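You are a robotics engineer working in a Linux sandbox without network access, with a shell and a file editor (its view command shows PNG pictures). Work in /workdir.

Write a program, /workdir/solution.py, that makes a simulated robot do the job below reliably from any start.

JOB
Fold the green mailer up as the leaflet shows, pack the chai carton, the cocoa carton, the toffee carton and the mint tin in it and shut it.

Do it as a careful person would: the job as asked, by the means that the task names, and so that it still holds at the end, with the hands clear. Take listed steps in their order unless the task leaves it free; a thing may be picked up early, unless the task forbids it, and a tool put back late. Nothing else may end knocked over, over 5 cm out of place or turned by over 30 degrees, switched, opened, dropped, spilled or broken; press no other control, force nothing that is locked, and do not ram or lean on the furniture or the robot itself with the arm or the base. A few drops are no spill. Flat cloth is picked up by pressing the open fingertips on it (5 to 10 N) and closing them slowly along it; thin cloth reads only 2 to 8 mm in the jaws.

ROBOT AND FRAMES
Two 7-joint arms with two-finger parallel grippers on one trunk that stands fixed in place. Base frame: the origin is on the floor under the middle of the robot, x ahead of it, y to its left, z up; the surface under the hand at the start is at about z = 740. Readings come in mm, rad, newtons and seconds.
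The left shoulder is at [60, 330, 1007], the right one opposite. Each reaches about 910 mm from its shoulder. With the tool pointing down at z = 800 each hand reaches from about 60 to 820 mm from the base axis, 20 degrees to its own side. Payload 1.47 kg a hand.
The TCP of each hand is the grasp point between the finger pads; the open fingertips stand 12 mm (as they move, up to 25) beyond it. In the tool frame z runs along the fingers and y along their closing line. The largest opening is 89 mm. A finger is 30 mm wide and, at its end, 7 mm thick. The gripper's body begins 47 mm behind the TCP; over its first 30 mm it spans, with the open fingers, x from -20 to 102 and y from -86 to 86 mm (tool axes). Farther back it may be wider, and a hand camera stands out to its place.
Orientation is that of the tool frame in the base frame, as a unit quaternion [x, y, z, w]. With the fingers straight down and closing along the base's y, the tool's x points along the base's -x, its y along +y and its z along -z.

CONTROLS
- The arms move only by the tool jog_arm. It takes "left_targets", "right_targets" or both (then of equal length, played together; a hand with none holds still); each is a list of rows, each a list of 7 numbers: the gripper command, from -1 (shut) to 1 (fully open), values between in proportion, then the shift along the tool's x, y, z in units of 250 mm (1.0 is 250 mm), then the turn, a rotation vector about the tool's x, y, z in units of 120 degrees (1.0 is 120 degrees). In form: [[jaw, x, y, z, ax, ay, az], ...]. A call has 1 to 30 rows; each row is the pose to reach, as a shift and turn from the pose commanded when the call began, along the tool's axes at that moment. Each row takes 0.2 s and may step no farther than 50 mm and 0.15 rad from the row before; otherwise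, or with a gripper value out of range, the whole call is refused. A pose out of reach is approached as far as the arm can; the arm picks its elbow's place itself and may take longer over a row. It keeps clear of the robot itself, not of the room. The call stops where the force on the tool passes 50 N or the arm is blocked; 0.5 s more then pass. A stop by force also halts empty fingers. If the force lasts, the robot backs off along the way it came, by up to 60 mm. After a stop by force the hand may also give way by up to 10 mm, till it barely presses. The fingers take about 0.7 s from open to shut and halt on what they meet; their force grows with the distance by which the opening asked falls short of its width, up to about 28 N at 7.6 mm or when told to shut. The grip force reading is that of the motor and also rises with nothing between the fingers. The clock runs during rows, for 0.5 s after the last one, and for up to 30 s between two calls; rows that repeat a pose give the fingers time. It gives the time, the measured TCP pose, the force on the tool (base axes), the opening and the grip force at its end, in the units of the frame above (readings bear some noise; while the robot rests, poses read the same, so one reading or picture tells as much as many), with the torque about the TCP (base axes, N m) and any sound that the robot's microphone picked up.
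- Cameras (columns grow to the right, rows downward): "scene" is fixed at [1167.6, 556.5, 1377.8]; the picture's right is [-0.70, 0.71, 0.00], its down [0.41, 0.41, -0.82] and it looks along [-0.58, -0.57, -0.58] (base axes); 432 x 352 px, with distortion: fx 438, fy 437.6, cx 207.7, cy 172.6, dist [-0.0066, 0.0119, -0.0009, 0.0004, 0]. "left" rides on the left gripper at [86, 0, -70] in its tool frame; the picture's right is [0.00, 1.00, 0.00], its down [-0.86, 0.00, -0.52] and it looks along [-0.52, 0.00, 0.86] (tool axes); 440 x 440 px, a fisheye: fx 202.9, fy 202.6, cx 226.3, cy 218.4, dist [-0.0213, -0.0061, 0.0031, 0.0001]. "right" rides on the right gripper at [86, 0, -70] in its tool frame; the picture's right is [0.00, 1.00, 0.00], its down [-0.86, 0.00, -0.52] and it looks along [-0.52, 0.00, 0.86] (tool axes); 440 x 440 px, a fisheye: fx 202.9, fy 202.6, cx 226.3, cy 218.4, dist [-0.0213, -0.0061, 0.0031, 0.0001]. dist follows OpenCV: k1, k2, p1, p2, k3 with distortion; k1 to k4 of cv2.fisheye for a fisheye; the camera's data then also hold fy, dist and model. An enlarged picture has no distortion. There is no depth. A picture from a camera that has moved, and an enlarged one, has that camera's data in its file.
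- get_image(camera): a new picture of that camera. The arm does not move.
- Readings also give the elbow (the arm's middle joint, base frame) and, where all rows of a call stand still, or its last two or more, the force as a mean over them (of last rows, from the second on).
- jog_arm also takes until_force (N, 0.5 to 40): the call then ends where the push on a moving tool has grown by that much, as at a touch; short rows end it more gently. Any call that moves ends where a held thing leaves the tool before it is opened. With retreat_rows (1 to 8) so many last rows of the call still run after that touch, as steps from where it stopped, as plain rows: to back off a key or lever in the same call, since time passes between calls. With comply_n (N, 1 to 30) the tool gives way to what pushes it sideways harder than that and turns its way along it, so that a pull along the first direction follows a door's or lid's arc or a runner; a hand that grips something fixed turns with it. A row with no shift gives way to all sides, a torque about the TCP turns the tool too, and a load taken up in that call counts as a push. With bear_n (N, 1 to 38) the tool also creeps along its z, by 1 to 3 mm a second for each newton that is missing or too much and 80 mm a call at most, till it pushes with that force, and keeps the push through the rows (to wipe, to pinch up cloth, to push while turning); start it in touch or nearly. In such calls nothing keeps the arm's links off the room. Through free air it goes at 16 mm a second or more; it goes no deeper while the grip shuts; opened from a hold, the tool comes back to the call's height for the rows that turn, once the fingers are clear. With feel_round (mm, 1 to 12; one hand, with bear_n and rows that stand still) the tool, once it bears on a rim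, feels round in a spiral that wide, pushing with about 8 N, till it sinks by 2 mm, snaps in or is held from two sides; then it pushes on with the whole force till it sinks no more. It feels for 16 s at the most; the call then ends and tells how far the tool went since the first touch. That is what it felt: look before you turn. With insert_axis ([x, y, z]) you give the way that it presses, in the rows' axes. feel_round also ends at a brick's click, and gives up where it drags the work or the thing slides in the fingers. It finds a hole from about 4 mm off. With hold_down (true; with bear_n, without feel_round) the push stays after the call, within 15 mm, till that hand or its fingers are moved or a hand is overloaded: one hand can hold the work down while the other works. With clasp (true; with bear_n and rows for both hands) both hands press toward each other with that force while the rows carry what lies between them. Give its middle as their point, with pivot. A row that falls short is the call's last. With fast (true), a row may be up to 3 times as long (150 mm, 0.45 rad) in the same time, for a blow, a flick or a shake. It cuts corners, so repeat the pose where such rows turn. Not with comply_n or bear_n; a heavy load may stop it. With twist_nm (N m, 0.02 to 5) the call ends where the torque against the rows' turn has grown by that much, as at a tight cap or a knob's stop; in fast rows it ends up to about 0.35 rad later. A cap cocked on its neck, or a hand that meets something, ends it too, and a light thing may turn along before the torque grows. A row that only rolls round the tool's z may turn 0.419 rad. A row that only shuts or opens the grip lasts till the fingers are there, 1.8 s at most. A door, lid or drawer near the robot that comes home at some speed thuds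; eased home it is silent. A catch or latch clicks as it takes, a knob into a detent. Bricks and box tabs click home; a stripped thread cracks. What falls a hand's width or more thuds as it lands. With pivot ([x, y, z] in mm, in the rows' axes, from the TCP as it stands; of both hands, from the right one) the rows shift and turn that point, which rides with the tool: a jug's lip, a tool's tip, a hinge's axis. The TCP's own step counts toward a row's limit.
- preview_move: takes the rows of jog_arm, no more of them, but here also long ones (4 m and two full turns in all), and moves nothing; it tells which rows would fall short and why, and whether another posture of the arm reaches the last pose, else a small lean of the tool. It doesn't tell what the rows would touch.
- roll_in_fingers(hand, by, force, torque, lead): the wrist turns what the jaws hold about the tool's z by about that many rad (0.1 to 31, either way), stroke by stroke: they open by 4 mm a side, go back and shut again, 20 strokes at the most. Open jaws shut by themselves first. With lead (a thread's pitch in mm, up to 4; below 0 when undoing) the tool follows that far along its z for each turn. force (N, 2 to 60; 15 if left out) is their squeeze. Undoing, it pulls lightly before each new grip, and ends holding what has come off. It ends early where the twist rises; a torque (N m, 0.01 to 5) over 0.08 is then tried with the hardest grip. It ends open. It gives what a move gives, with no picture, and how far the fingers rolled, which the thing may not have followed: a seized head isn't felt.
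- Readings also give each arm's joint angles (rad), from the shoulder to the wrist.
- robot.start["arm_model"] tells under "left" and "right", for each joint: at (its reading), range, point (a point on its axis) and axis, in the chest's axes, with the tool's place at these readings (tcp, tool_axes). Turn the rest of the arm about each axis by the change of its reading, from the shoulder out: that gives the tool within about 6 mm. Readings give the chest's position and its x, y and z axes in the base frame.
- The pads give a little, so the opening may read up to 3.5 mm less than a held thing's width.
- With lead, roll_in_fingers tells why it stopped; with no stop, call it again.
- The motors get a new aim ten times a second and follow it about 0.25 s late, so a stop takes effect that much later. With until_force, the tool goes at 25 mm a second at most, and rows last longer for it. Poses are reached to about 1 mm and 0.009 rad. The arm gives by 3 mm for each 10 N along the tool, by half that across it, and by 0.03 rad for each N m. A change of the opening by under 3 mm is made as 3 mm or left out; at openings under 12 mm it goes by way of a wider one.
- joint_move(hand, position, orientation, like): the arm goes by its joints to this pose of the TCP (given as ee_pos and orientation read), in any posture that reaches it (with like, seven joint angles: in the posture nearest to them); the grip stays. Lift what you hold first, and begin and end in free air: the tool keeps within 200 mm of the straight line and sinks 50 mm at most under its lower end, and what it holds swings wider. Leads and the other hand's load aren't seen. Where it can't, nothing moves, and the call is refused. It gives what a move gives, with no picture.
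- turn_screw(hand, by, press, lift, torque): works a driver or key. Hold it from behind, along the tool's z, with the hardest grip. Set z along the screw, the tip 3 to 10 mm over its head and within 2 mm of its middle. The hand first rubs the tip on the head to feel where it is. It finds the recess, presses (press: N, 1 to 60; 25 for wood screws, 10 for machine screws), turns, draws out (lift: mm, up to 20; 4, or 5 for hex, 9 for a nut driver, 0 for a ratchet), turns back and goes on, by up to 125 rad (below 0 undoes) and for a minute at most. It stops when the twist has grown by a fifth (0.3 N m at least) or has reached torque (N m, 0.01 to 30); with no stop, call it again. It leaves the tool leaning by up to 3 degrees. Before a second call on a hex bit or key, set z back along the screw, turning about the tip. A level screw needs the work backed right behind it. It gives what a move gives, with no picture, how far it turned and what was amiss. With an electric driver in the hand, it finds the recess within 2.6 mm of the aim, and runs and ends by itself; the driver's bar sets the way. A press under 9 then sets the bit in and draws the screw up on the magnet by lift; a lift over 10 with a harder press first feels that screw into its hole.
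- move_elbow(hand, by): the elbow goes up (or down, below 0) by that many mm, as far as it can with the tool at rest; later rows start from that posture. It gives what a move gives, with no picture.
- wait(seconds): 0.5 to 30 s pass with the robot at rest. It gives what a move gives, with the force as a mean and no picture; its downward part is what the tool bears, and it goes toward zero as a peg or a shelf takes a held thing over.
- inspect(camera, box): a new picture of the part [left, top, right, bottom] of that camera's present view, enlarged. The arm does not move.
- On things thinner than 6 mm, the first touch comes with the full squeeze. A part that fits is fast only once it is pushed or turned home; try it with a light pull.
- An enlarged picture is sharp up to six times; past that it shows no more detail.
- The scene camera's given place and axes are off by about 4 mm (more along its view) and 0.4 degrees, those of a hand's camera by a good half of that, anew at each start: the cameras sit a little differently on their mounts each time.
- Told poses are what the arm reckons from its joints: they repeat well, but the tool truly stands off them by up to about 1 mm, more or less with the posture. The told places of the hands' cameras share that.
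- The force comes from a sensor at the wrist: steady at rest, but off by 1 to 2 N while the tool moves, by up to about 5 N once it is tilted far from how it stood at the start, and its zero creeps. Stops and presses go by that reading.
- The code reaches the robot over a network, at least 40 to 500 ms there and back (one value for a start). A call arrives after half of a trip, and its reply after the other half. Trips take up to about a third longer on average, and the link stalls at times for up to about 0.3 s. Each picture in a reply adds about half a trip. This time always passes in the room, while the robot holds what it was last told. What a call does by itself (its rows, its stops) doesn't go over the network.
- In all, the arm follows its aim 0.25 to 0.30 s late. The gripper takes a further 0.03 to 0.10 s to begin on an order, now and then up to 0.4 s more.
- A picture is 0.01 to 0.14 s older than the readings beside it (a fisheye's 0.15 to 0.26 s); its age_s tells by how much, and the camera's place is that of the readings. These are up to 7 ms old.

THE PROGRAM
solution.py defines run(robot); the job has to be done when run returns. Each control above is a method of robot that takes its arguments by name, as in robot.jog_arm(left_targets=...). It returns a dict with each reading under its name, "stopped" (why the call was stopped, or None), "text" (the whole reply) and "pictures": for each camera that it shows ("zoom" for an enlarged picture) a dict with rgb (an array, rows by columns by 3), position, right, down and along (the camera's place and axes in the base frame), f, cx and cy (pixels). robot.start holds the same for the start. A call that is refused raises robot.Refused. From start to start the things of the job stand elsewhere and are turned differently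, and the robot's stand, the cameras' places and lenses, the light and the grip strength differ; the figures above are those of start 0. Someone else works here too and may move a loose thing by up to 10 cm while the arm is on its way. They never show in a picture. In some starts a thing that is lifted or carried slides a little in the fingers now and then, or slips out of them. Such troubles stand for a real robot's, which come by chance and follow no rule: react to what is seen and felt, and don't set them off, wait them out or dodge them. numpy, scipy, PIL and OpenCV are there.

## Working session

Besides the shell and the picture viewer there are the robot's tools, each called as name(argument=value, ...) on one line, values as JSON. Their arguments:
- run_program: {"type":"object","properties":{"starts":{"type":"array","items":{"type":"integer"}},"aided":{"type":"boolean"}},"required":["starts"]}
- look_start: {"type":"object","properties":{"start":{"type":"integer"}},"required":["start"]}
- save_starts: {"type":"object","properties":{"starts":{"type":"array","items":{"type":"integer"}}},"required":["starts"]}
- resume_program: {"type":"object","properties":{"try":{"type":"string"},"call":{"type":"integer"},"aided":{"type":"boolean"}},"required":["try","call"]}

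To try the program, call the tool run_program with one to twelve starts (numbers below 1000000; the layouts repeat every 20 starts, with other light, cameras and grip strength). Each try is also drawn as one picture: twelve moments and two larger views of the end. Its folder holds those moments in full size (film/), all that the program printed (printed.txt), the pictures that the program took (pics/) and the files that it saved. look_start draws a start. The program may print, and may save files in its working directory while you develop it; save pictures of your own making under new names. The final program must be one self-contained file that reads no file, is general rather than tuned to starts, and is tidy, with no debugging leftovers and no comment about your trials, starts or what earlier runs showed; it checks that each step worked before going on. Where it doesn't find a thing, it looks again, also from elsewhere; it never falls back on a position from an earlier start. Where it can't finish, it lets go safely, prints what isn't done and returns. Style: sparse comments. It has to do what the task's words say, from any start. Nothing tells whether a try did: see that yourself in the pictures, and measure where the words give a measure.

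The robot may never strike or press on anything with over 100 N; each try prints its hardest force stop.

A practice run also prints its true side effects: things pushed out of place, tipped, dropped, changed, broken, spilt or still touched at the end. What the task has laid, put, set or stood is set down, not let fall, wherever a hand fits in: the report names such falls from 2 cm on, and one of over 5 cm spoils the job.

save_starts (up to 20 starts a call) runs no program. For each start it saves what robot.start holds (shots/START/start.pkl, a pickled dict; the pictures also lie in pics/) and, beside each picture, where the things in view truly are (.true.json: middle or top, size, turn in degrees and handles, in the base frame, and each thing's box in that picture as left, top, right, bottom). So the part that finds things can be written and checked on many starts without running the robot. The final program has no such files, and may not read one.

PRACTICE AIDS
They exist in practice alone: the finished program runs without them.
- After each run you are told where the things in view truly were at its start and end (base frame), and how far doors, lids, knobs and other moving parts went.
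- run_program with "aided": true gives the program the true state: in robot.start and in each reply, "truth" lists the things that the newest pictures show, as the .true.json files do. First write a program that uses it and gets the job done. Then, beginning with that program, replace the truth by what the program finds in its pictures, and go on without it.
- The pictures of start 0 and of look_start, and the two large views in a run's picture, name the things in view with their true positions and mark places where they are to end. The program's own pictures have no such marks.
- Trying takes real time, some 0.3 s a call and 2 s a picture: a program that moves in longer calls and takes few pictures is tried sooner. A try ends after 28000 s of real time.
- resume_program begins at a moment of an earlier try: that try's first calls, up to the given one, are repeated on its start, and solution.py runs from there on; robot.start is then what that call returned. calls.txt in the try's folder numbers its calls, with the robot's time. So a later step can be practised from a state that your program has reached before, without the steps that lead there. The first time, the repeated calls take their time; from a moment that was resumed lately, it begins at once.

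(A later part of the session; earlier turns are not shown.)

View /workdir/pics/scenes0.png

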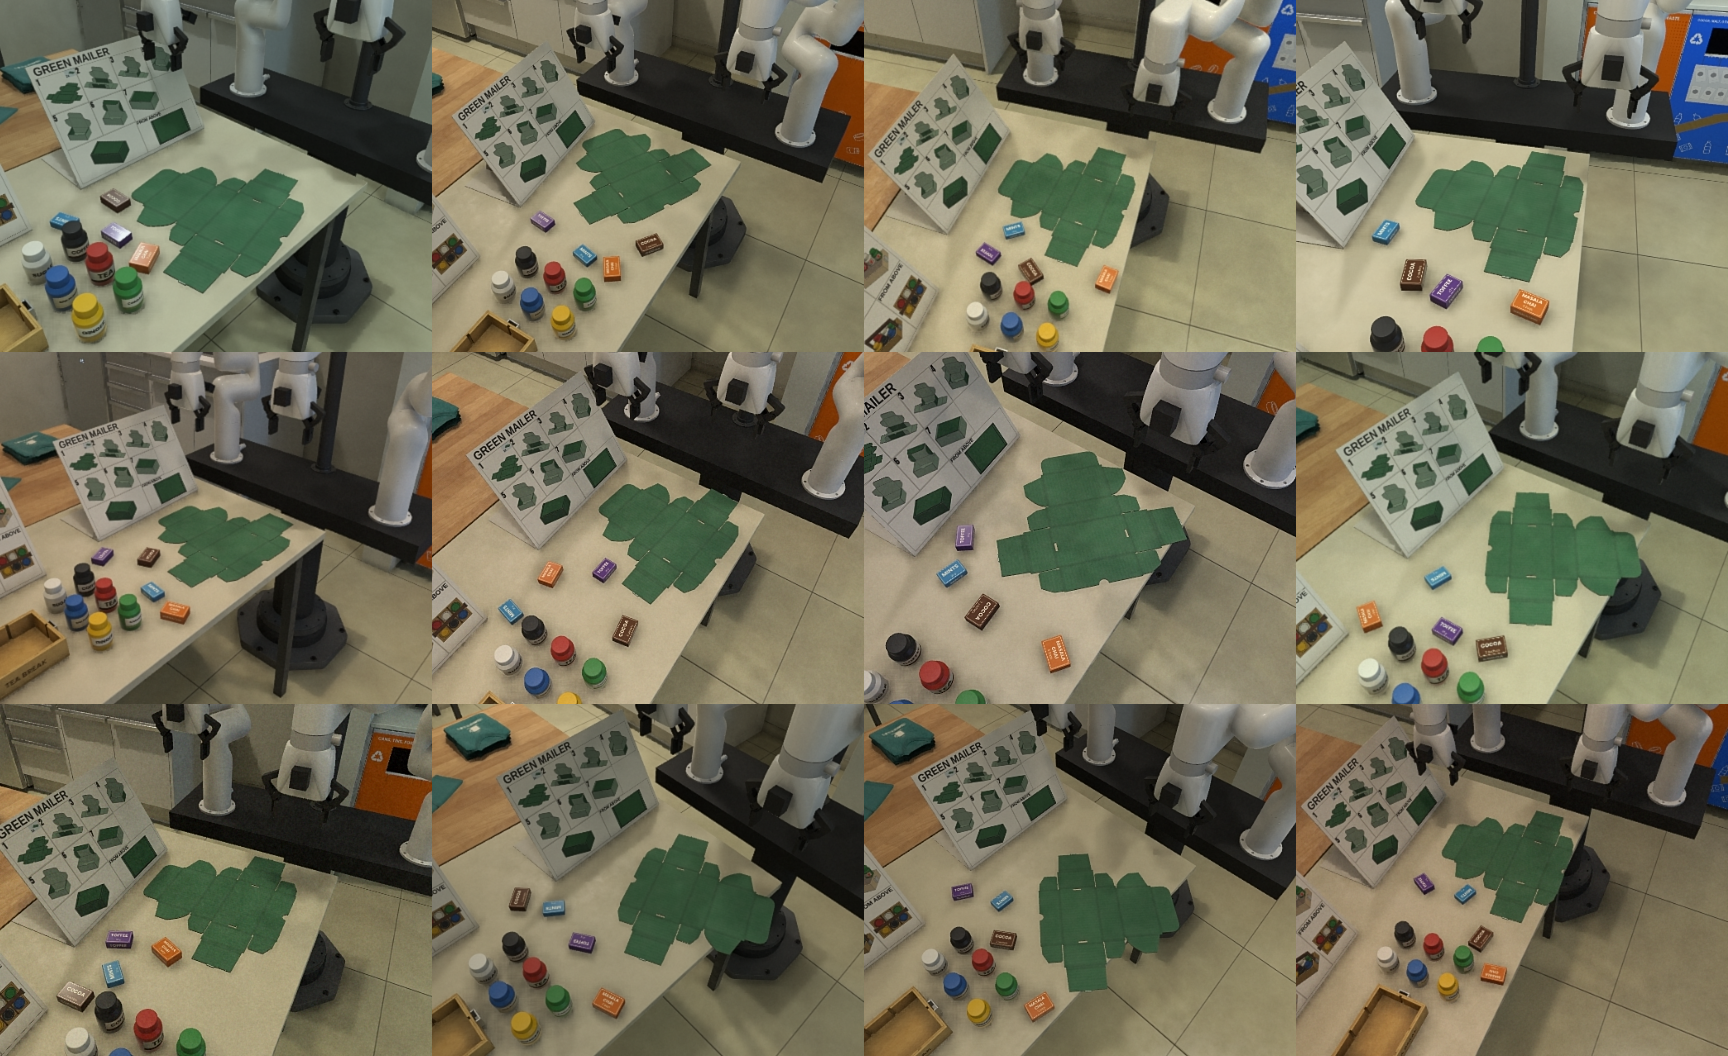

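View /workdir/pics/scenes1.png

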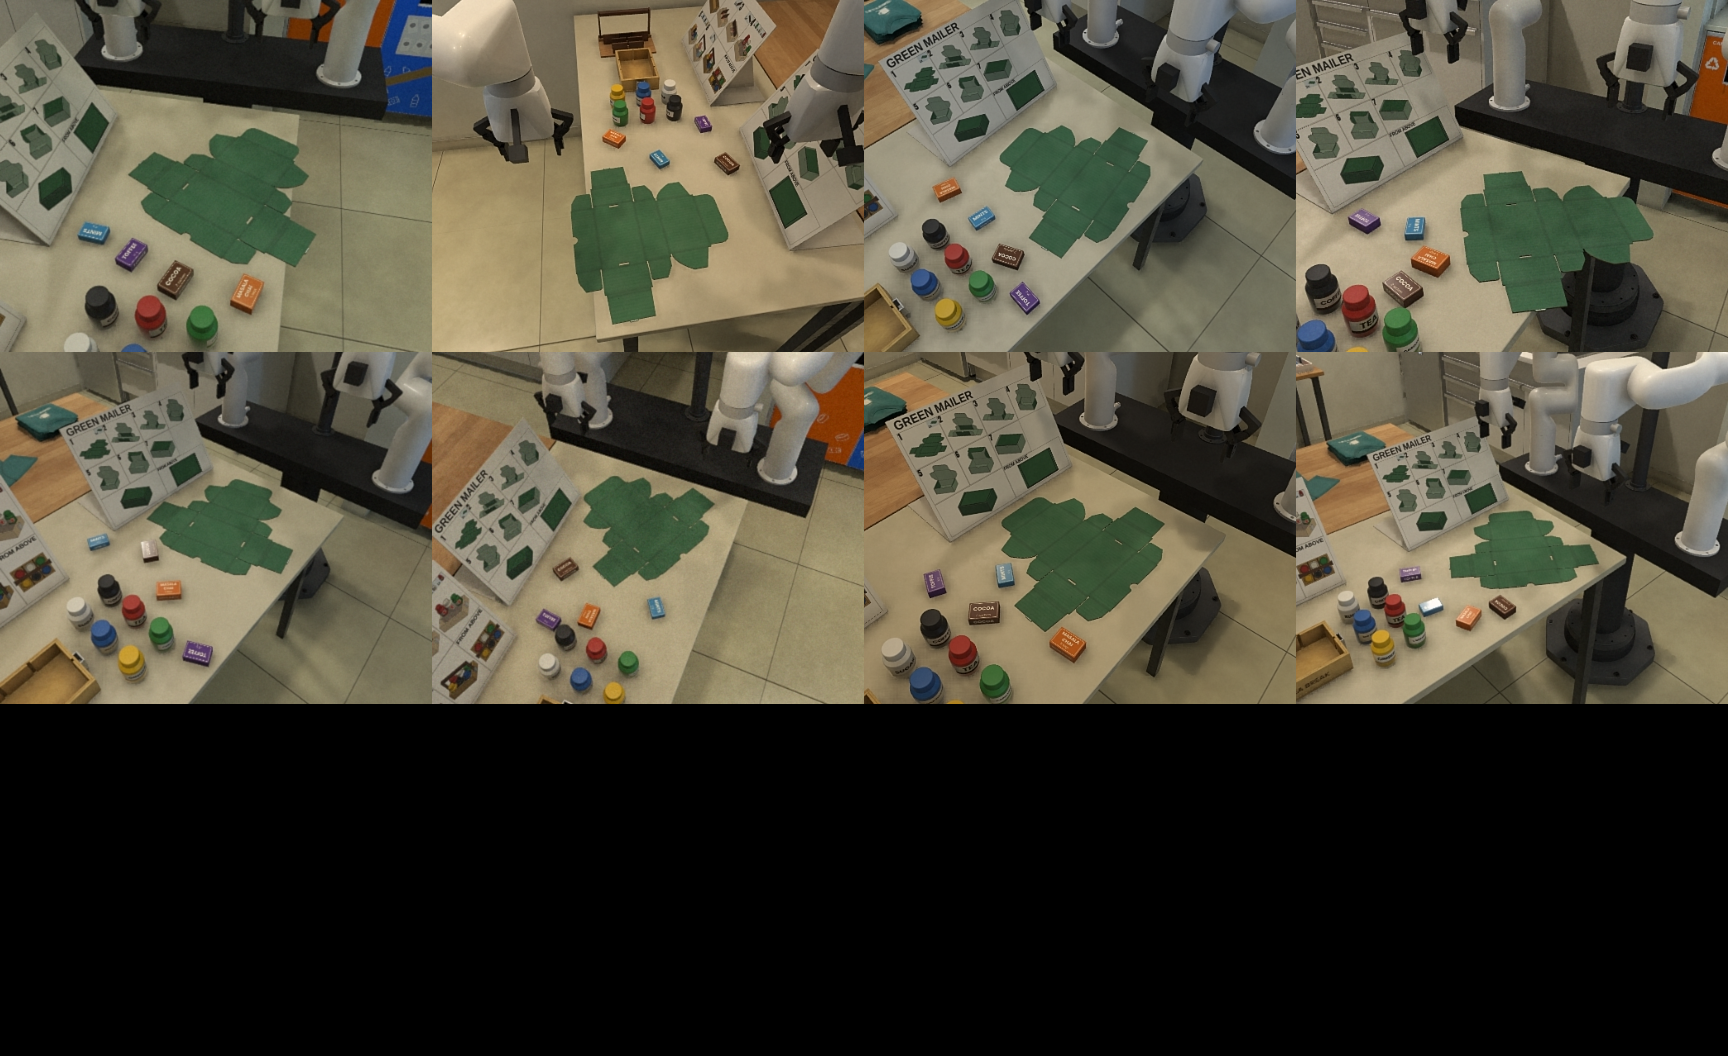

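```bash
cd /workdir && cat > solution.py <<'E'
import numpy as np, pickle, json
from PIL import Image
def run(robot):
    print(robot.start.keys())
    for t in robot.start.get('truth',[]): print(t)
    print([m for m in dir(robot) if not m.startswith('_')])
    for i,b in enumerate([[20,30,210,195],[25,55,100,125],[85,40,165,115],[45,95,120,170],[110,75,200,155],[125,160,310,300]]):
        r=robot.inspect(camera='scene',box=b)
        p=r['pictures']['zoom']
        print(r['text'],{k:(v if k!='rgb' else v.shape) for k,v in p.items()})
    for b in [[20,60,130,180],[50,170,150,290],[120,120,230,240]]:
        r=robot.inspect(camera='right',box=b)
    for b in [[90,130,250,300]]:
        r=robot.inspect(camera='left',box=b)
        p=r['pictures']['zoom']
        print(r['text'],{k:(v if k!='rgb' else v.shape) for k,v in p.items()})
        for t in r.get('truth',[]): print(t)
E
```

```text
(no output)
```

run_program(starts=[0], aided=true)

```text
start 0: the program ran to its end; ended at 3 s after 10 calls; force stops 0; side effects: none; picture: runs/002_start0/film.png
truly, at the start (base frame, mm): green mailer middle [598.0, 99.0, 741.0], turned -169.0 degrees; chai carton middle [819.0, 47.0, 751.0], turned -152.0 degrees; green mailer inside top [599.0, 95.0, 743.0], turned -169.0 degrees; cocoa carton middle [753.0, -141.0, 750.0], turned -87.0 degrees; toffee carton middle [818.0, -46.0, 750.0], turned 98.0 degrees; mint tin middle [873.0, -157.0, 749.0], turned -69.0 degrees; leaflet middle [571.0, -339.0, 873.0], turned -180.0 degrees; green mailer right lid wing middle [532.0, -76.0, 741.0], turned to 0.0 degrees (shut 90.0, open 0.0); green mailer tuck flap middle [642.0, -131.0, 741.0], turned to -0.0 degrees (shut 90.0, open 0.0); green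 mailer lid middle [628.0, -57.0, 741.0], turned to -0.0 degrees (shut 90.0, open 0.0); green mailer right back ear middle [507.0, 1.0, 741.0], turned to 0.0 degrees (shut 90.0, open 0.0); green mailer right front ear middle [478.0, 157.0, 741.0], turned to -0.0 degrees (shut 90.0, open 0.0); green mailer right wall top middle [451.0, 71.0, 741.0], turned to -0.0 degrees (shut 90.0, open 0.0); green mailer right inner wall middle [420.0, 65.0, 741.0], turned to -0.0 degrees (shut 90.0, open 0.0); green mailer right outer wall middle [483.0, 77.0, 741.0], turned to -0.0 degrees (shut 90.0, open 0.0); green mailer back wall middle [613.0, 20.0, 741.0], turned to -0.0 degrees (shut 90.0, open 0.0)
truly, at the end (base frame, mm): green mailer middle [598.0, 99.0, 741.0], turned -169.0 degrees; chai carton middle [819.0, 47.0, 751.0], turned -152.0 degrees; green mailer inside top [599.0, 95.0, 743.0], turned -169.0 degrees; cocoa carton middle [753.0, -141.0, 750.0], turned -87.0 degrees; toffee carton middle [818.0, -46.0, 750.0], turned 98.0 degrees; mint tin middle [873.0, -157.0, 749.0], turned -69.0 degrees; leaflet middle [571.0, -339.0, 873.0], turned -180.0 degrees; green mailer right lid wing middle [532.0, -76.0, 741.0], turned to 0.0 degrees (shut 90.0, open 0.0); green mailer tuck flap middle [642.0, -131.0, 741.0], turned to -0.0 degrees (shut 90.0, open 0.0); green mailer lid middle [628.0, -57.0, 741.0], turned to -0.0 degrees (shut 90.0, open 0.0); green mailer right back ear middle [507.0, 1.0, 741.0], turned to 0.0 degrees (shut 90.0, open 0.0); green mailer right front ear middle [478.0, 157.0, 741.0], turned to -0.0 degrees (shut 90.0, open 0.0); green mailer right wall top middle [451.0, 71.0, 741.0], turned to -0.0 degrees (shut 90.0, open 0.0); green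 mailer right inner wall middle [420.0, 65.0, 741.0], turned to -0.0 degrees (shut 90.0, open 0.0); green mailer right outer wall middle [483.0, 77.0, 741.0], turned to -0.0 degrees (shut 90.0, open 0.0); green mailer back wall middle [613.0, 20.0, 741.0], turned to -0.0 degrees (shut 90.0, open 0.0)
truly, parts that move: green mailer right lid wing turns from 90 (shut) to 0 (open) degrees: 0 at the start, 0 to 0 on the way, 0 at the end; green mailer tuck flap turns from 90 (shut) to 0 (open) degrees: -0 at the start, -0 to -0 on the way, -0 at the end; green mailer lid turns from 90 (shut) to 0 (open) degrees: -0 at the start, -0 to -0 on the way, -0 at the end; green mailer right back ear turns from 90 (shut) to 0 (open) degrees: 0 at the start, 0 to 0 on the way, 0 at the end; green mailer right front ear turns from 90 (shut) to 0 (open) degrees: -0 at the start, -0 to -0 on the way, -0 at the end; green mailer right wall top turns from 90 (shut) to 0 (open) degrees: -0 at the start, -0 to -0 on the way, -0 at the end; green mailer right inner wall turns from 90 (shut) to 0 (open) degrees: -0 at the start, -0 to -0 on the way, -0 at the end; green mailer right outer wall turns from 90 (shut) to 0 (open) degrees: -0 at the start, -0 to -0 on the way, -0 at the end
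nside', 'top': [599.0, 95.0, 743.0], 'size': [132.0, 76.0], 'yaw': -169.0}
{'name': 'cocoa carton', 'centre': [753.0, -141.0, 750.0], 'size': [60.0, 40.0, 20.0], 'yaw': -87.0, 'tilt': 0, 'foot_top_z': [740.0, 760.0]}
{'name': 'toffee carton', 'centre': [818.0, -46.0, 750.0], 'size': [55.0, 36.0, 20.0], 'yaw': 98.0, 'tilt': 0, 'foot_top_z': [740.0, 760.0]}
{'name': 'mint tin', 'centre': [873.0, -157.0, 749.0], 'size': [54.0, 36.0, 18.0], 'yaw': -69.0, 'tilt': 0, 'foot_top_z': [740.0, 758.0]}
{'name': 'leaflet', 'centre': [571.0, -339.0, 873.0], 'size': [420.0, 193.0, 265.0], 'yaw': -180.0, 'tilt': 0, 'foot_top_z': [740.0, 1005.0]}
{'name': 'green mailer right lid wing', 'centre': [532.0, -76.0, 741.0], 'handles': [[514.0, -90.0, 741.0]], 'moves': 'turns', 'axis': [-0.19, 0.98, 0.0], 'pivot': [552.0, -70.0, 741.0], 'now': 0.0, 'shut_open': [90.0, 0.0]}
{'name': 'green mailer tuck flap', 'centre': [642.0, -131.0, 741.0], 'handles': [[645.0, -148.0, 741.0]], 'moves': 'turns', 'axis': [-0.98, -0.19, 0.0], 'pivot': [637.0, -106.0, 741.0], 'now': -0.0, 'shut_open': [90.0, 0.0]}
{'name': 'green mailer lid', 'centre': [628.0, -57.0, 741.0], 'moves': 'turns', 'axis': [-0.98, -0.19, 0.0], 'pivot': [619.0, -8.0, 741.0], 'now': -0.0, 'shut_open': [90.0, 0.0]}
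{'name': 'green mailer right back ear', 'centre': [507.0, 1.0, 741.0], 'handles': [[490.0, 2.0, 741.0]], 'moves': 'turns', 'axis': [-0.19, 0.98, 0.0], 'pivot': [530.0, 4.0, 741.0], 'now': 0.0, 'shut_open': [90.0, 0.0]}
{'name': 'green mailer right front ear', 'centre': [478.0, 157.0, 741.0], 'handles': [[462.0, 150.0, 741.0]], 'moves': 'turns', 'axis': [-0.19, 0.98, 0.0], 'pivot': [500.0, 163.0, 741.0], 'now': -0.0, 'shut_open': [90.0, 0.0]}
{'name': 'green mailer right wall top', 'centre': [451.0, 71.0, 741.0], 'moves': 'turns', 'axis': [-0.19, 0.98, 0.0], 'pivot': [454.0, 72.0, 741.0], 'now': -0.0, 'shut_open': [90.0, 0.0]}
{'name': 'green mailer right inner wall', 'centre': [420.0, 65.0, 741.0], 'handles': [[400.0, 61.0, 741.0]], 'moves': 'turns', 'axis': [-0.19, 0.98, 0.0], 'pivot': [448.0, 71.0, 741.0], 'now': -0.0, 'shut_open': [90.0, 0.0]}
{'name': 'green mailer right outer wall', 'centre': [483.0, 77.0, 741.0], 'moves': 'turns', 'axis': [-0.19, 0.98, 0.0], 'pivot': [511.0, 83.0, 741.0], 'now': -0.0, 'shut_open': [90.0, 0.0]}
{'name': 'green mailer back wall', 'centre': [613.0, 20.0, 741.0], 'moves': 'turns', 'axis': [-0.98, -0.19, 0.0], 'pivot': [608.0, 49.0, 741.0], 'now': -0.0, 'shut_open': [90.0, 0.0]}
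```

```bash
cd /workdir && ls -R runs/002_start0; cat runs/002_start0/calls.txt; cut -c1-400 runs/002_start0/printed.txt | sed -n '1p;17,60p'; python3 -c "
from PIL import Image;import glob
for f in sorted(glob.glob('runs/002_start0/*/*.png')): print(f,Image.open(f).size)"
```

```text
runs/002_start0:
calls.txt
film
film.png
pics
printed.txt
solution.py

runs/002_start0/film:
00_0s.png
01_0s.png
02_0s.png
03_0s.png
04_0s.png
05_0s.png
06_3s.png
07_3s.png
08_3s.png
09_3s.png
10_3s.png
11_3s.png

runs/002_start0/pics:
000_left.json
000_left.png
000_right.json
000_right.png
000_scene.json
000_scene.png
001_zoom.json
001_zoom.png
002_zoom.json
002_zoom.png
003_zoom.json
003_zoom.png
004_zoom.json
004_zoom.png
005_zoom.json
005_zoom.png
006_zoom.json
006_zoom.png
007_zoom.json
007_zoom.png
008_zoom.json
008_zoom.png
009_zoom.json
009_zoom.png
010_zoom.json
010_zoom.png
1 0.1 s inspect
2 0.4 s inspect
3 0.7 s inspect
4 1.0 s inspect
5 1.2 s inspect
6 1.6 s inspect
7 1.8 s inspect
8 2.1 s inspect
9 2.4 s inspect
10 2.7 s inspect
dict_keys(['stopped', 'text', 'time', 'left_ee_pos', 'left_orientation', 'left_ft_force', 'left_moment', 'left_opening', 'left_gripper_force', 'left_joint angles', 'left_elbow', 'right_ee_pos', 'right_orientation', 'right_ft_force', 'right_moment', 'right_opening', 'right_gripper_force', 'right_joint angles', 'right_elbow', 'chest position', 'chest axes', 'truth', 'pictures', 'arm_model'])
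{'name': 'green mailer back wall', 'centre': [613.0, 20.0, 741.0], 'moves': 'turns', 'axis': [-0.98, -0.19, 0.0], 'pivot': [608.0, 49.0, 741.0], 'now': -0.0, 'shut_open': [90.0, 0.0]}
['Refused', 'start']
2.12 times; it has an f, cx and cy of its own {'position': array([1167.6,  556.5, 1377.8]), 'right': array([-0.7021,  0.712 ,  0.    ]), 'down': array([ 0.4113,  0.4056, -0.8163]), 'along': array([-0.5812, -0.5732, -0.5776]), 'f': 926.4, 'cx': 412.2, 'cy': 301.7, 'age_s': 0.132, 'rgb': (349, 432, 3)}
4.98 times; it has an f, cx and cy of its own {'position': array([1167.6,  556.5, 1377.8]), 'right': array([-0.7021,  0.712 ,  0.    ]), 'down': array([ 0.4113,  0.4056, -0.8163]), 'along': array([-0.5812, -0.5732, -0.5776]), 'f': 2183.1, 'cx': 940.3, 'cy': 586.5, 'age_s': 0.113, 'rgb': (349, 432, 3)}
4.65 times; it has an f, cx and cy of its own {'position': array([1167.6,  556.5, 1377.8]), 'right': array([-0.7021,  0.712 ,  0.    ]), 'down': array([ 0.4113,  0.4056, -0.8163]), 'along': array([-0.5812, -0.5732, -0.5776]), 'f': 2038.7, 'cx': 601.1, 'cy': 617.4, 'age_s': 0.118, 'rgb': (349, 432, 3)}
4.65 times; it has an f, cx and cy of its own {'position': array([1167.6,  556.5, 1377.8]), 'right': array([-0.7021,  0.712 ,  0.    ]), 'down': array([ 0.4113,  0.4056, -0.8163]), 'along': array([-0.5812, -0.5732, -0.5776]), 'f': 2038.7, 'cx': 799.2, 'cy': 361.2, 'age_s': 0.109, 'rgb': (349, 432, 3)}
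4.37 times; it has an f, cx and cy of its own {'position': array([1167.6,  556.5, 1377.8]), 'right': array([-0.7021,  0.712 ,  0.    ]), 'down': array([ 0.4113,  0.4056, -0.8163]), 'along': array([-0.5812, -0.5732, -0.5776]), 'f': 1912.2, 'cx': 446.0, 'cy': 426.3, 'age_s': 0.114, 'rgb': (349, 432, 3)}
2.33 times; it has an f, cx and cy of its own {'position': array([1167.6,  556.5, 1377.8]), 'right': array([-0.7021,  0.712 ,  0.    ]), 'down': array([ 0.4113,  0.4056, -0.8163]), 'along': array([-0.5812, -0.5732, -0.5776]), 'f': 1021.5, 'cx': 193.1, 'cy': 40.3, 'age_s': 0.102, 'rgb': (349, 432, 3)}
1.97 times; it has an f, cx and cy of its own {'position': array([ 334.7,  194.8, 1152. ]), 'right': array([-0.0017,  1.    ,  0.0014]), 'down': array([8.567e-01, 8.000e-04, 5.159e-01]), 'along': array([ 0.5159,  0.002 , -0.8567]), 'f': 399.7, 'cx': 372.1, 'cy': 230.3, 'age_s': 0.204, 'rgb': (440, 440, 3)}
{'name': 'green mailer', 'centre': [598.0, 99.0, 741.0], 'size': [176.0, 103.0, 3.0], 'yaw': -169.0, 'tilt': 0, 'foot_top_z': [740.0, 743.0]}
{'name': 'chai carton', 'centre': [819.0, 47.0, 751.0], 'size': [58.0, 40.0, 22.0], 'yaw': -152.0, 'tilt': 0, 'foot_top_z': [740.0, 762.0]}
{'name': 'green mailer inside', 'top': [599.0, 95.0, 743.0], 'size': [132.0, 76.0], 'yaw': -169.0}
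{'name': 'cocoa carton', 'centre': [753.0, -141.0, 750.0], 'size': [60.0, 40.0, 20.0], 'yaw': -87.0, 'tilt': 0, 'foot_top_z': [740.0, 760.0]}
{'name': 'toffee carton', 'centre': [818.0, -46.0, 750.0], 'size': [55.0, 36.0, 20.0], 'yaw': 98.0, 'tilt': 0, 'foot_top_z': [740.0, 760.0]}
{'name': 'mint tin', 'centre': [873.0, -157.0, 749.0], 'size': [54.0, 36.0, 18.0], 'yaw': -69.0, 'tilt': 0, 'foot_top_z': [740.0, 758.0]}
{'name': 'leaflet', 'centre': [571.0, -339.0, 873.0], 'size': [420.0, 193.0, 265.0], 'yaw': -180.0, 'tilt': 0, 'foot_top_z': [740.0, 1005.0]}
{'name': 'green mailer right lid wing', 'centre': [532.0, -76.0, 741.0], 'handles': [[514.0, -90.0, 741.0]], 'moves': 'turns', 'axis': [-0.19, 0.98, 0.0], 'pivot': [552.0, -70.0, 741.0], 'now': 0.0, 'shut_open': [90.0, 0.0]}
{'name': 'green mailer tuck flap', 'centre': [642.0, -131.0, 741.0], 'handles': [[645.0, -148.0, 741.0]], 'moves': 'turns', 'axis': [-0.98, -0.19, 0.0], 'pivot': [637.0, -106.0, 741.0], 'now': -0.0, 'shut_open': [90.0, 0.0]}
{'name': 'green mailer lid', 'centre': [628.0, -57.0, 741.0], 'moves': 'turns', 'axis': [-0.98, -0.19, 0.0], 'pivot': [619.0, -8.0, 741.0], 'now': -0.0, 'shut_open': [90.0, 0.0]}
{'name': 'green mailer right back ear', 'centre': [507.0, 1.0, 741.0], 'handles': [[490.0, 2.0, 741.0]], 'moves': 'turns', 'axis': [-0.19, 0.98, 0.0], 'pivot': [530.0, 4.0, 741.0], 'now': 0.0, 'shut_open': [90.0, 0.0]}
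{'name': 'green mailer right front ear', 'centre': [478.0, 157.0, 741.0], 'handles': [[462.0, 150.0, 741.0]], 'moves': 'turns', 'axis': [-0.19, 0.98, 0.0], 'pivot': [500.0, 163.0, 741.0], 'now': -0.0, 'shut_open': [90.0, 0.0]}
{'name': 'green mailer right wall top', 'centre': [451.0, 71.0, 741.0], 'moves': 'turns', 'axis': [-0.19, 0.98, 0.0], 'pivot': [454.0, 72.0, 741.0], 'now': -0.0, 'shut_open': [90.0, 0.0]}
{'name': 'green mailer right inner wall', 'centre': [420.0, 65.0, 741.0], 'handles': [[400.0, 61.0, 741.0]], 'moves': 'turns', 'axis': [-0.19, 0.98, 0.0], 'pivot': [448.0, 71.0, 741.0], 'now': -0.0, 'shut_open': [90.0, 0.0]}
{'name': 'green mailer right outer wall', 'centre': [483.0, 77.0, 741.0], 'moves': 'turns', 'axis': [-0.19, 0.98, 0.0], 'pivot': [511.0, 83.0, 741.0], 'now': -0.0, 'shut_open': [90.0, 0.0]}
{'name': 'green mailer back wall', 'centre': [613.0, 20.0, 741.0], 'moves': 'turns', 'axis': [-0.98, -0.19, 0.0], 'pivot': [608.0, 49.0, 741.0], 'now': -0.0, 'shut_open': [90.0, 0.0]}
runs/002_start0/film/00_0s.png (640, 400)
runs/002_start0/film/01_0s.png (640, 400)
runs/002_start0/film/02_0s.png (640, 400)
runs/002_start0/film/03_0s.png (640, 400)
runs/002_start0/film/04_0s.png (640, 400)
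runs/002_start0/film/05_0s.png (640, 400)
runs/002_start0/film/06_3s.png (640, 400)
runs/002_start0/film/07_3s.png (640, 400)
runs/002_start0/film/08_3s.png (640, 400)
runs/002_start0/film/09_3s.png (640, 400)
runs/002_start0/film/10_3s.png (640, 400)
runs/002_start0/film/11_3s.png (640, 400)
runs/002_start0/pics/000_left.png (440, 440)
runs/002_start0/pics/000_right.png (440, 440)
runs/002_start0/pics/000_scene.png (432, 352)
runs/002_start0/pics/001_zoom.png (432, 349)
runs/002_start0/pics/002_zoom.png (432, 349)
runs/002_start0/pics/003_zoom.png (432, 349)
runs/002_start0/pics/004_zoom.png (432, 349)
runs/002_start0/pics/005_zoom.png (432, 349)
runs/002_start0/pics/006_zoom.png (432, 349)
runs/002_start0/pics/007_zoom.png (440, 440)
runs/002_start0/pics/008_zoom.png (440, 440)
runs/002_start0/pics/009_zoom.png (440, 440)
runs/002_start0/pics/010_zoom.png (440, 440)
```

View /workdir/runs/002_start0/film.png

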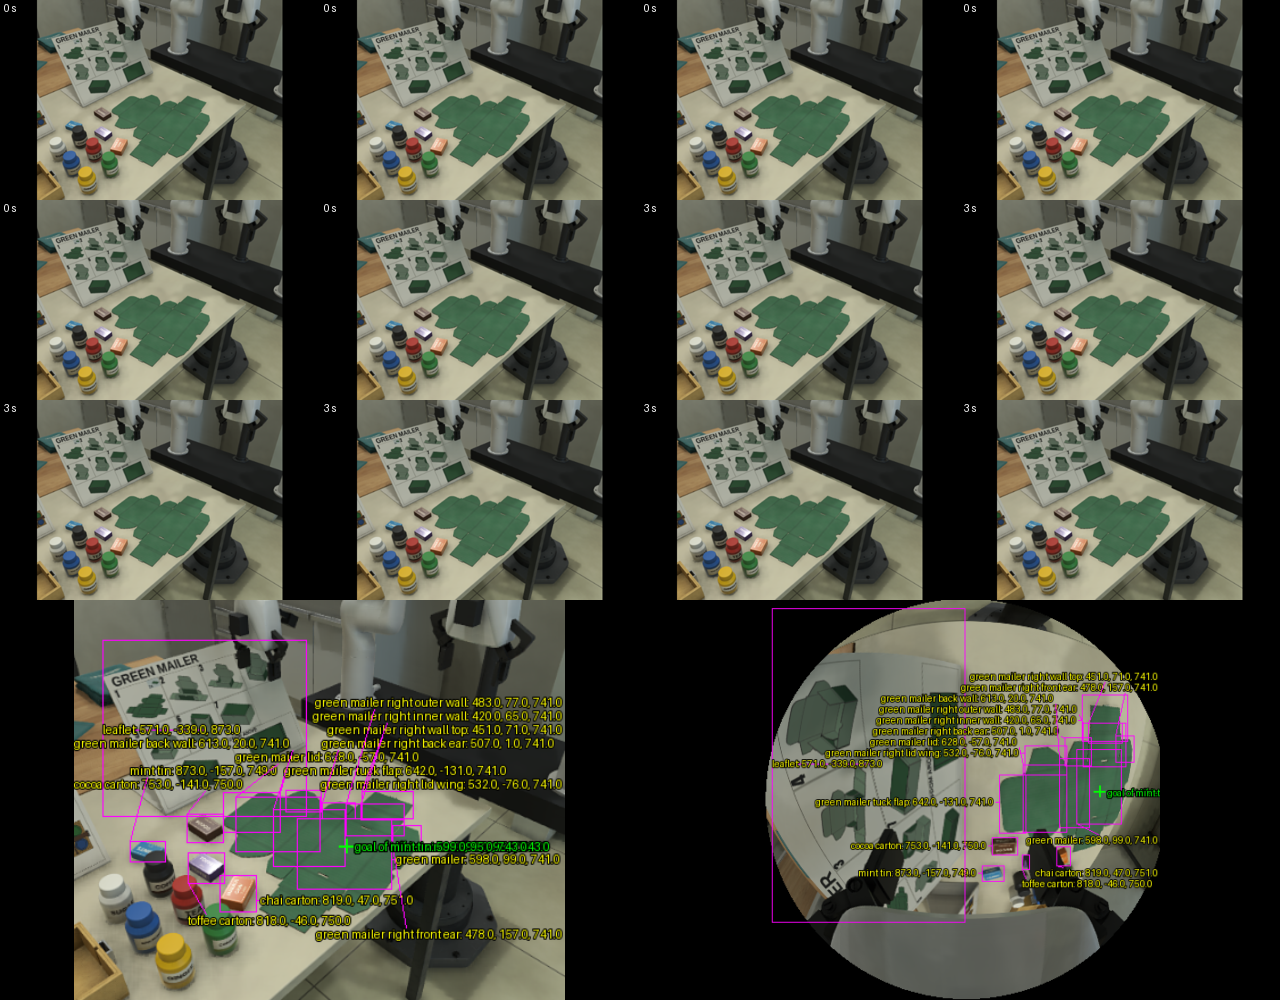

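```bash
cd /workdir && cat > mont.py <<'E'
#!/usr/bin/env python3
import sys,glob,os
from PIL import Image,ImageDraw
def mont(files,out,cols=3,scale=1.0):
    ims=[Image.open(f).convert('RGB') for f in files]
    ims=[i.resize((int(i.width*scale),int(i.height*scale)),Image.LANCZOS) for i in ims]
    w=max(i.width for i in ims);h=max(i.height for i in ims)
    W=Image.new('RGB',(w*cols,h*((len(ims)+cols-1)//cols)))
    for k,i in enumerate(ims):
        ImageDraw.Draw(i).text((2,2),os.path.basename(files[k])[:-4],fill=(255,255,0))
        W.paste(i,(w*(k%cols),h*(k//cols)))
    W.save(out)
if __name__=='__main__':
    mont(sys.argv[4:],sys.argv[1],int(sys.argv[2]),float(sys.argv[3]))
E
python3 mont.py pics/m.png 3 1.3 runs/002_start0/pics/00[1-6]_zoom.png; python3 mont.py pics/m2.png 2 1.3 runs/002_start0/pics/0{07,08,09,10}_zoom.png
```

```text
(no output)
```

View /workdir/pics/m.png

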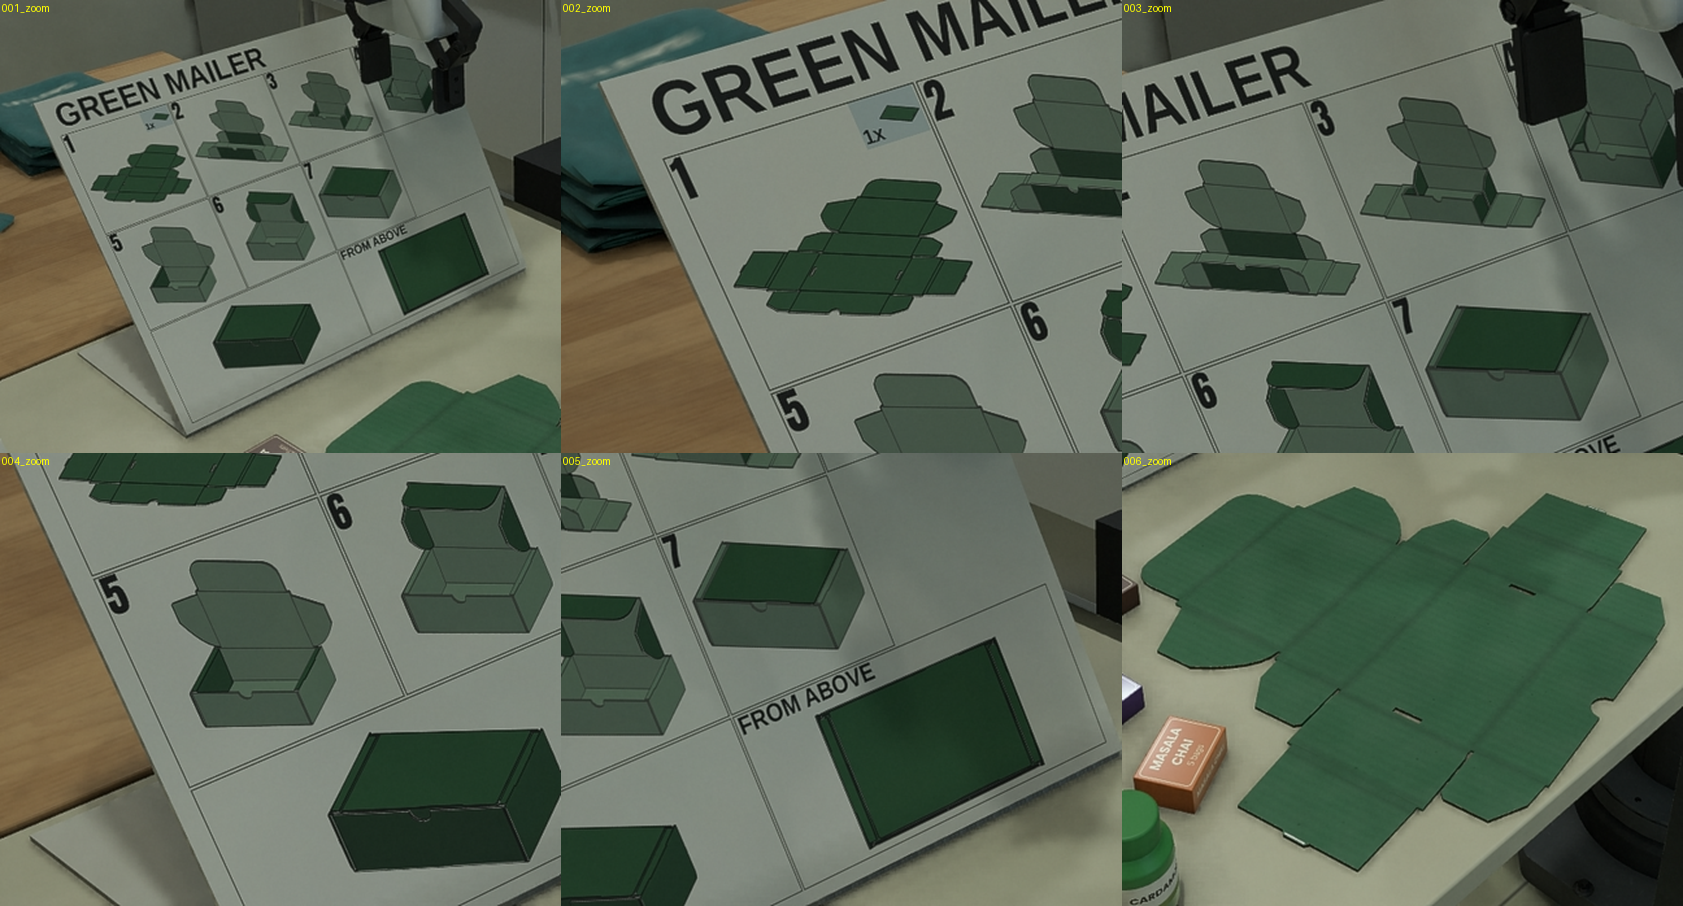

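View /workdir/pics/m2.png

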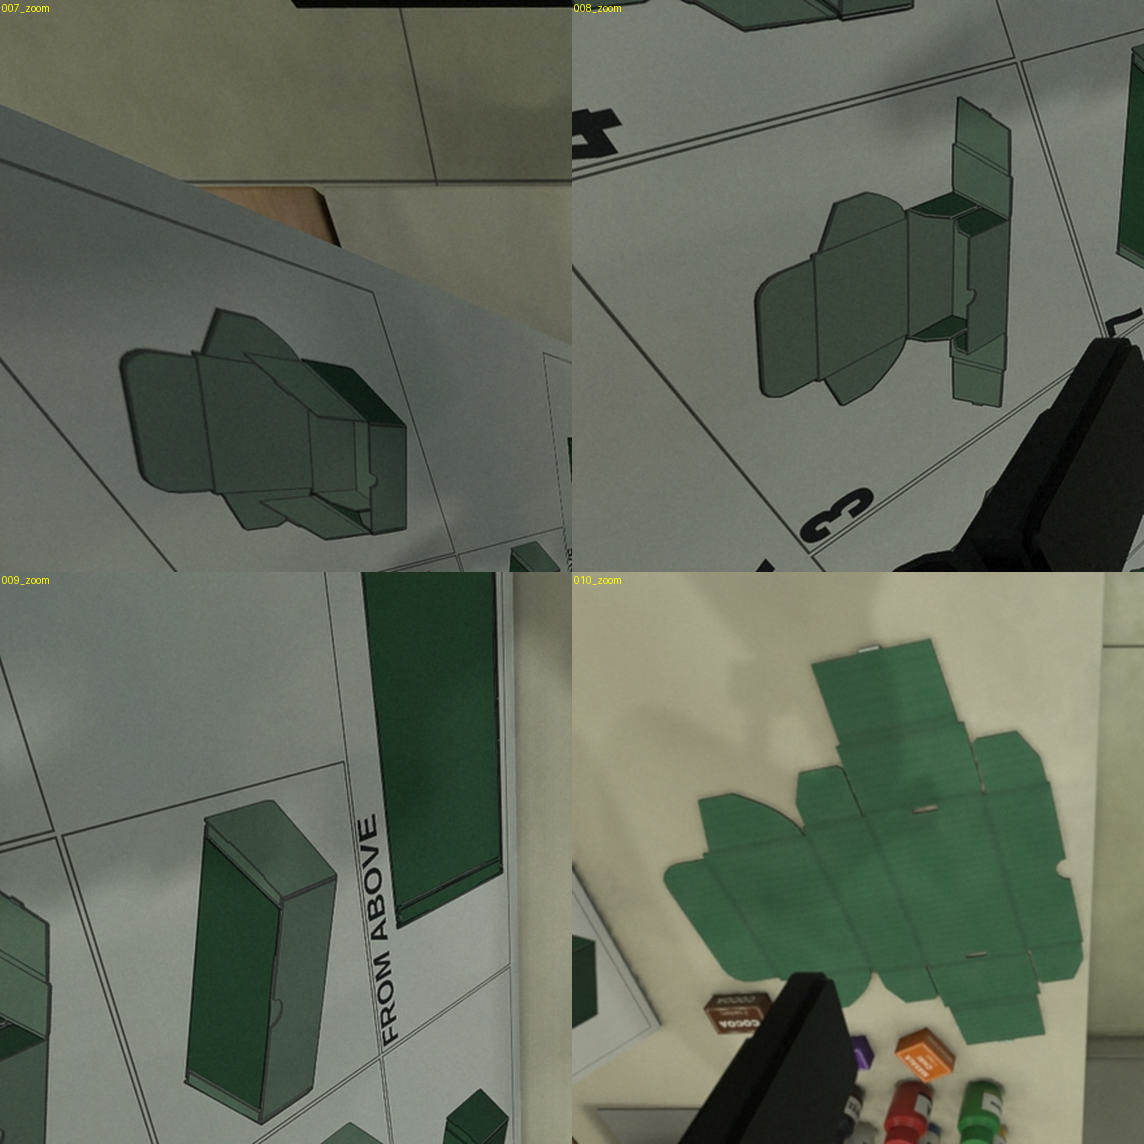

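```bash
cd /workdir && cat > geo.py <<'E'
import json,pickle,numpy as np,collections
G=collections.defaultdict(lambda:collections.defaultdict(list))
for s in range(20):
    T={}
    for c in ['scene','left','right']:
        for t in json.load(open(f'shots/{s}/pics/000_{c}.true.json'))['things']: T[t['name']]=t
    m=T['green mailer'];a=np.radians(m['yaw']);R=np.array([[np.cos(a),-np.sin(a),0],[np.sin(a),np.cos(a),0],[0,0,1]]);c=np.array(m['centre'])
    for n,t in T.items():
        if 'pivot' in t:
            G[n]['c'].append(R.T@(t['centre']-c));G[n]['p'].append(R.T@(t['pivot']-c));G[n]['a'].append(R.T@t['axis'])
            if 'handles' in t:G[n]['h'].append(R.T@(t['handles'][0]-c))
            G[n]['so'].append(t['shut_open']);G[n]['now'].append([t['now']])
for n in sorted(G):
    print(n[13:].ljust(18),len(G[n]['c']),{k:np.mean(v,0).round(1).tolist() for k,v in G[n].items()})
E
python3 geo.py; which gcc g++ cc clang; python3 -c "
import pkgutil;print(sorted(m.name for m in pkgutil.iter_modules() if 'site-packages' in str(m.module_finder.path)))"; free -g
```

```text
back wall          15 {'c': [0.1, 81.0, 0.0], 'p': [0.0, 51.8, 0.0], 'a': [1.0, -0.0, 0.0], 'so': [90.0, 0.0], 'now': [0.0]}
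front wall         11 {'c': [0.2, -80.2, 0.0], 'p': [0.1, -51.3, 0.0], 'a': [-1.0, -0.0, 0.0], 'so': [90.0, 0.0], 'now': [0.0]}
left back ear      9 {'c': [-107.5, 79.3, 0.0], 'p': [-84.9, 81.5, 0.0], 'a': [0.0, 1.0, 0.0], 'h': [-124.5, 75.3, 0.0], 'so': [90.0, 0.0], 'now': [0.0]}
left front ear     7 {'c': [-107.2, -79.1, 0.0], 'p': [-84.6, -81.2, 0.0], 'a': [-0.0, 1.0, 0.0], 'h': [-124.0, -75.2, 0.0], 'so': [90.0, 0.0], 'now': [0.0]}
left inner wall    5 {'c': [-181.3, 0.1, 0.0], 'p': [-153.0, 0.1, 0.0], 'a': [0.0, 1.0, 0.0], 'h': [-202.3, 0.1, 0.0], 'so': [90.0, 0.0], 'now': [0.0]}
left lid wing      13 {'c': [-98.1, 159.9, 0.0], 'p': [-76.9, 158.1, 0.0], 'a': [0.0, 1.0, 0.0], 'h': [-117.7, 170.3, 0.0], 'so': [90.0, 0.0], 'now': [0.0]}
left outer wall    6 {'c': [-117.5, 0.2, 0.0], 'p': [-88.4, 0.1, 0.0], 'a': [0.0, 1.0, 0.0], 'so': [90.0, 0.0], 'now': [0.0]}
left wall top      6 {'c': [-150.0, 0.2, 0.0], 'p': [-146.6, -0.0, 0.0], 'a': [0.0, 1.0, 0.0], 'so': [90.0, 0.0], 'now': [0.0]}
lid                17 {'c': [0.1, 159.6, 0.0], 'p': [0.1, 109.6, 0.0], 'a': [1.0, -0.0, 0.0], 'so': [90.0, 0.0], 'now': [0.0]}
right back ear     14 {'c': [107.5, 79.2, 0.0], 'p': [85.0, 81.2, 0.0], 'a': [-0.0, -1.0, 0.0], 'h': [124.5, 75.1, 0.0], 'so': [90.0, 0.0], 'now': [0.0]}
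right front ear    14 {'c': [107.5, -78.9, 0.0], 'p': [85.0, -81.0, 0.0], 'a': [-0.0, -1.0, 0.0], 'h': [124.4, -75.0, 0.0], 'so': [90.0, 0.0], 'now': [0.0]}
right inner wall   10 {'c': [181.5, -0.2, 0.0], 'p': [153.2, -0.2, 0.0], 'a': [-0.0, -1.0, 0.0], 'h': [202.4, -0.0, 0.0], 'so': [90.0, 0.0], 'now': [0.0]}
right lid wing     18 {'c': [98.0, 159.9, 0.0], 'p': [77.1, 157.9, 0.0], 'a': [-0.0, -1.0, 0.0], 'h': [118.0, 170.2, 0.0], 'so': [90.0, 0.0], 'now': [0.0]}
right outer wall   13 {'c': [117.4, 0.3, 0.0], 'p': [88.2, 0.2, 0.0], 'a': [0.0, -1.0, 0.0], 'so': [90.0, 0.0], 'now': [0.0]}
right wall top     9 {'c': [150.2, -0.1, 0.0], 'p': [146.3, 0.2, 0.0], 'a': [-0.0, -1.0, 0.0], 'so': [90.0, 0.0], 'now': [0.0]}
tuck flap          16 {'c': [-0.0, 234.8, 0.0], 'p': [0.1, 209.2, 0.0], 'a': [1.0, -0.0, 0.0], 'h': [0.1, 252.3, 0.0], 'so': [90.0, 0.0], 'now': [0.0]}
['OpenGL', 'PIL', 'absl', 'etils', 'fsspec', 'glfw', 'importlib_resources', 'mujoco', 'numpy', 'scipy', 'typing_extensions', 'zipp']
               total        used        free      shared  buff/cache   available
Mem:               3           0           3           0           0           3
Swap:              0           0           0which: no gcc in (/usr/local/sbin:/usr/local/bin:/usr/sbin:/usr/bin:/sbin:/bin)
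which: no g++ in (/usr/local/sbin:/usr/local/bin:/usr/sbin:/usr/bin:/sbin:/bin)
which: no cc in (/usr/local/sbin:/usr/local/bin:/usr/sbin:/usr/bin:/sbin:/bin)
which: no clang in (/usr/local/sbin:/usr/local/bin:/usr/sbin:/usr/bin:/sbin:/bin)
```

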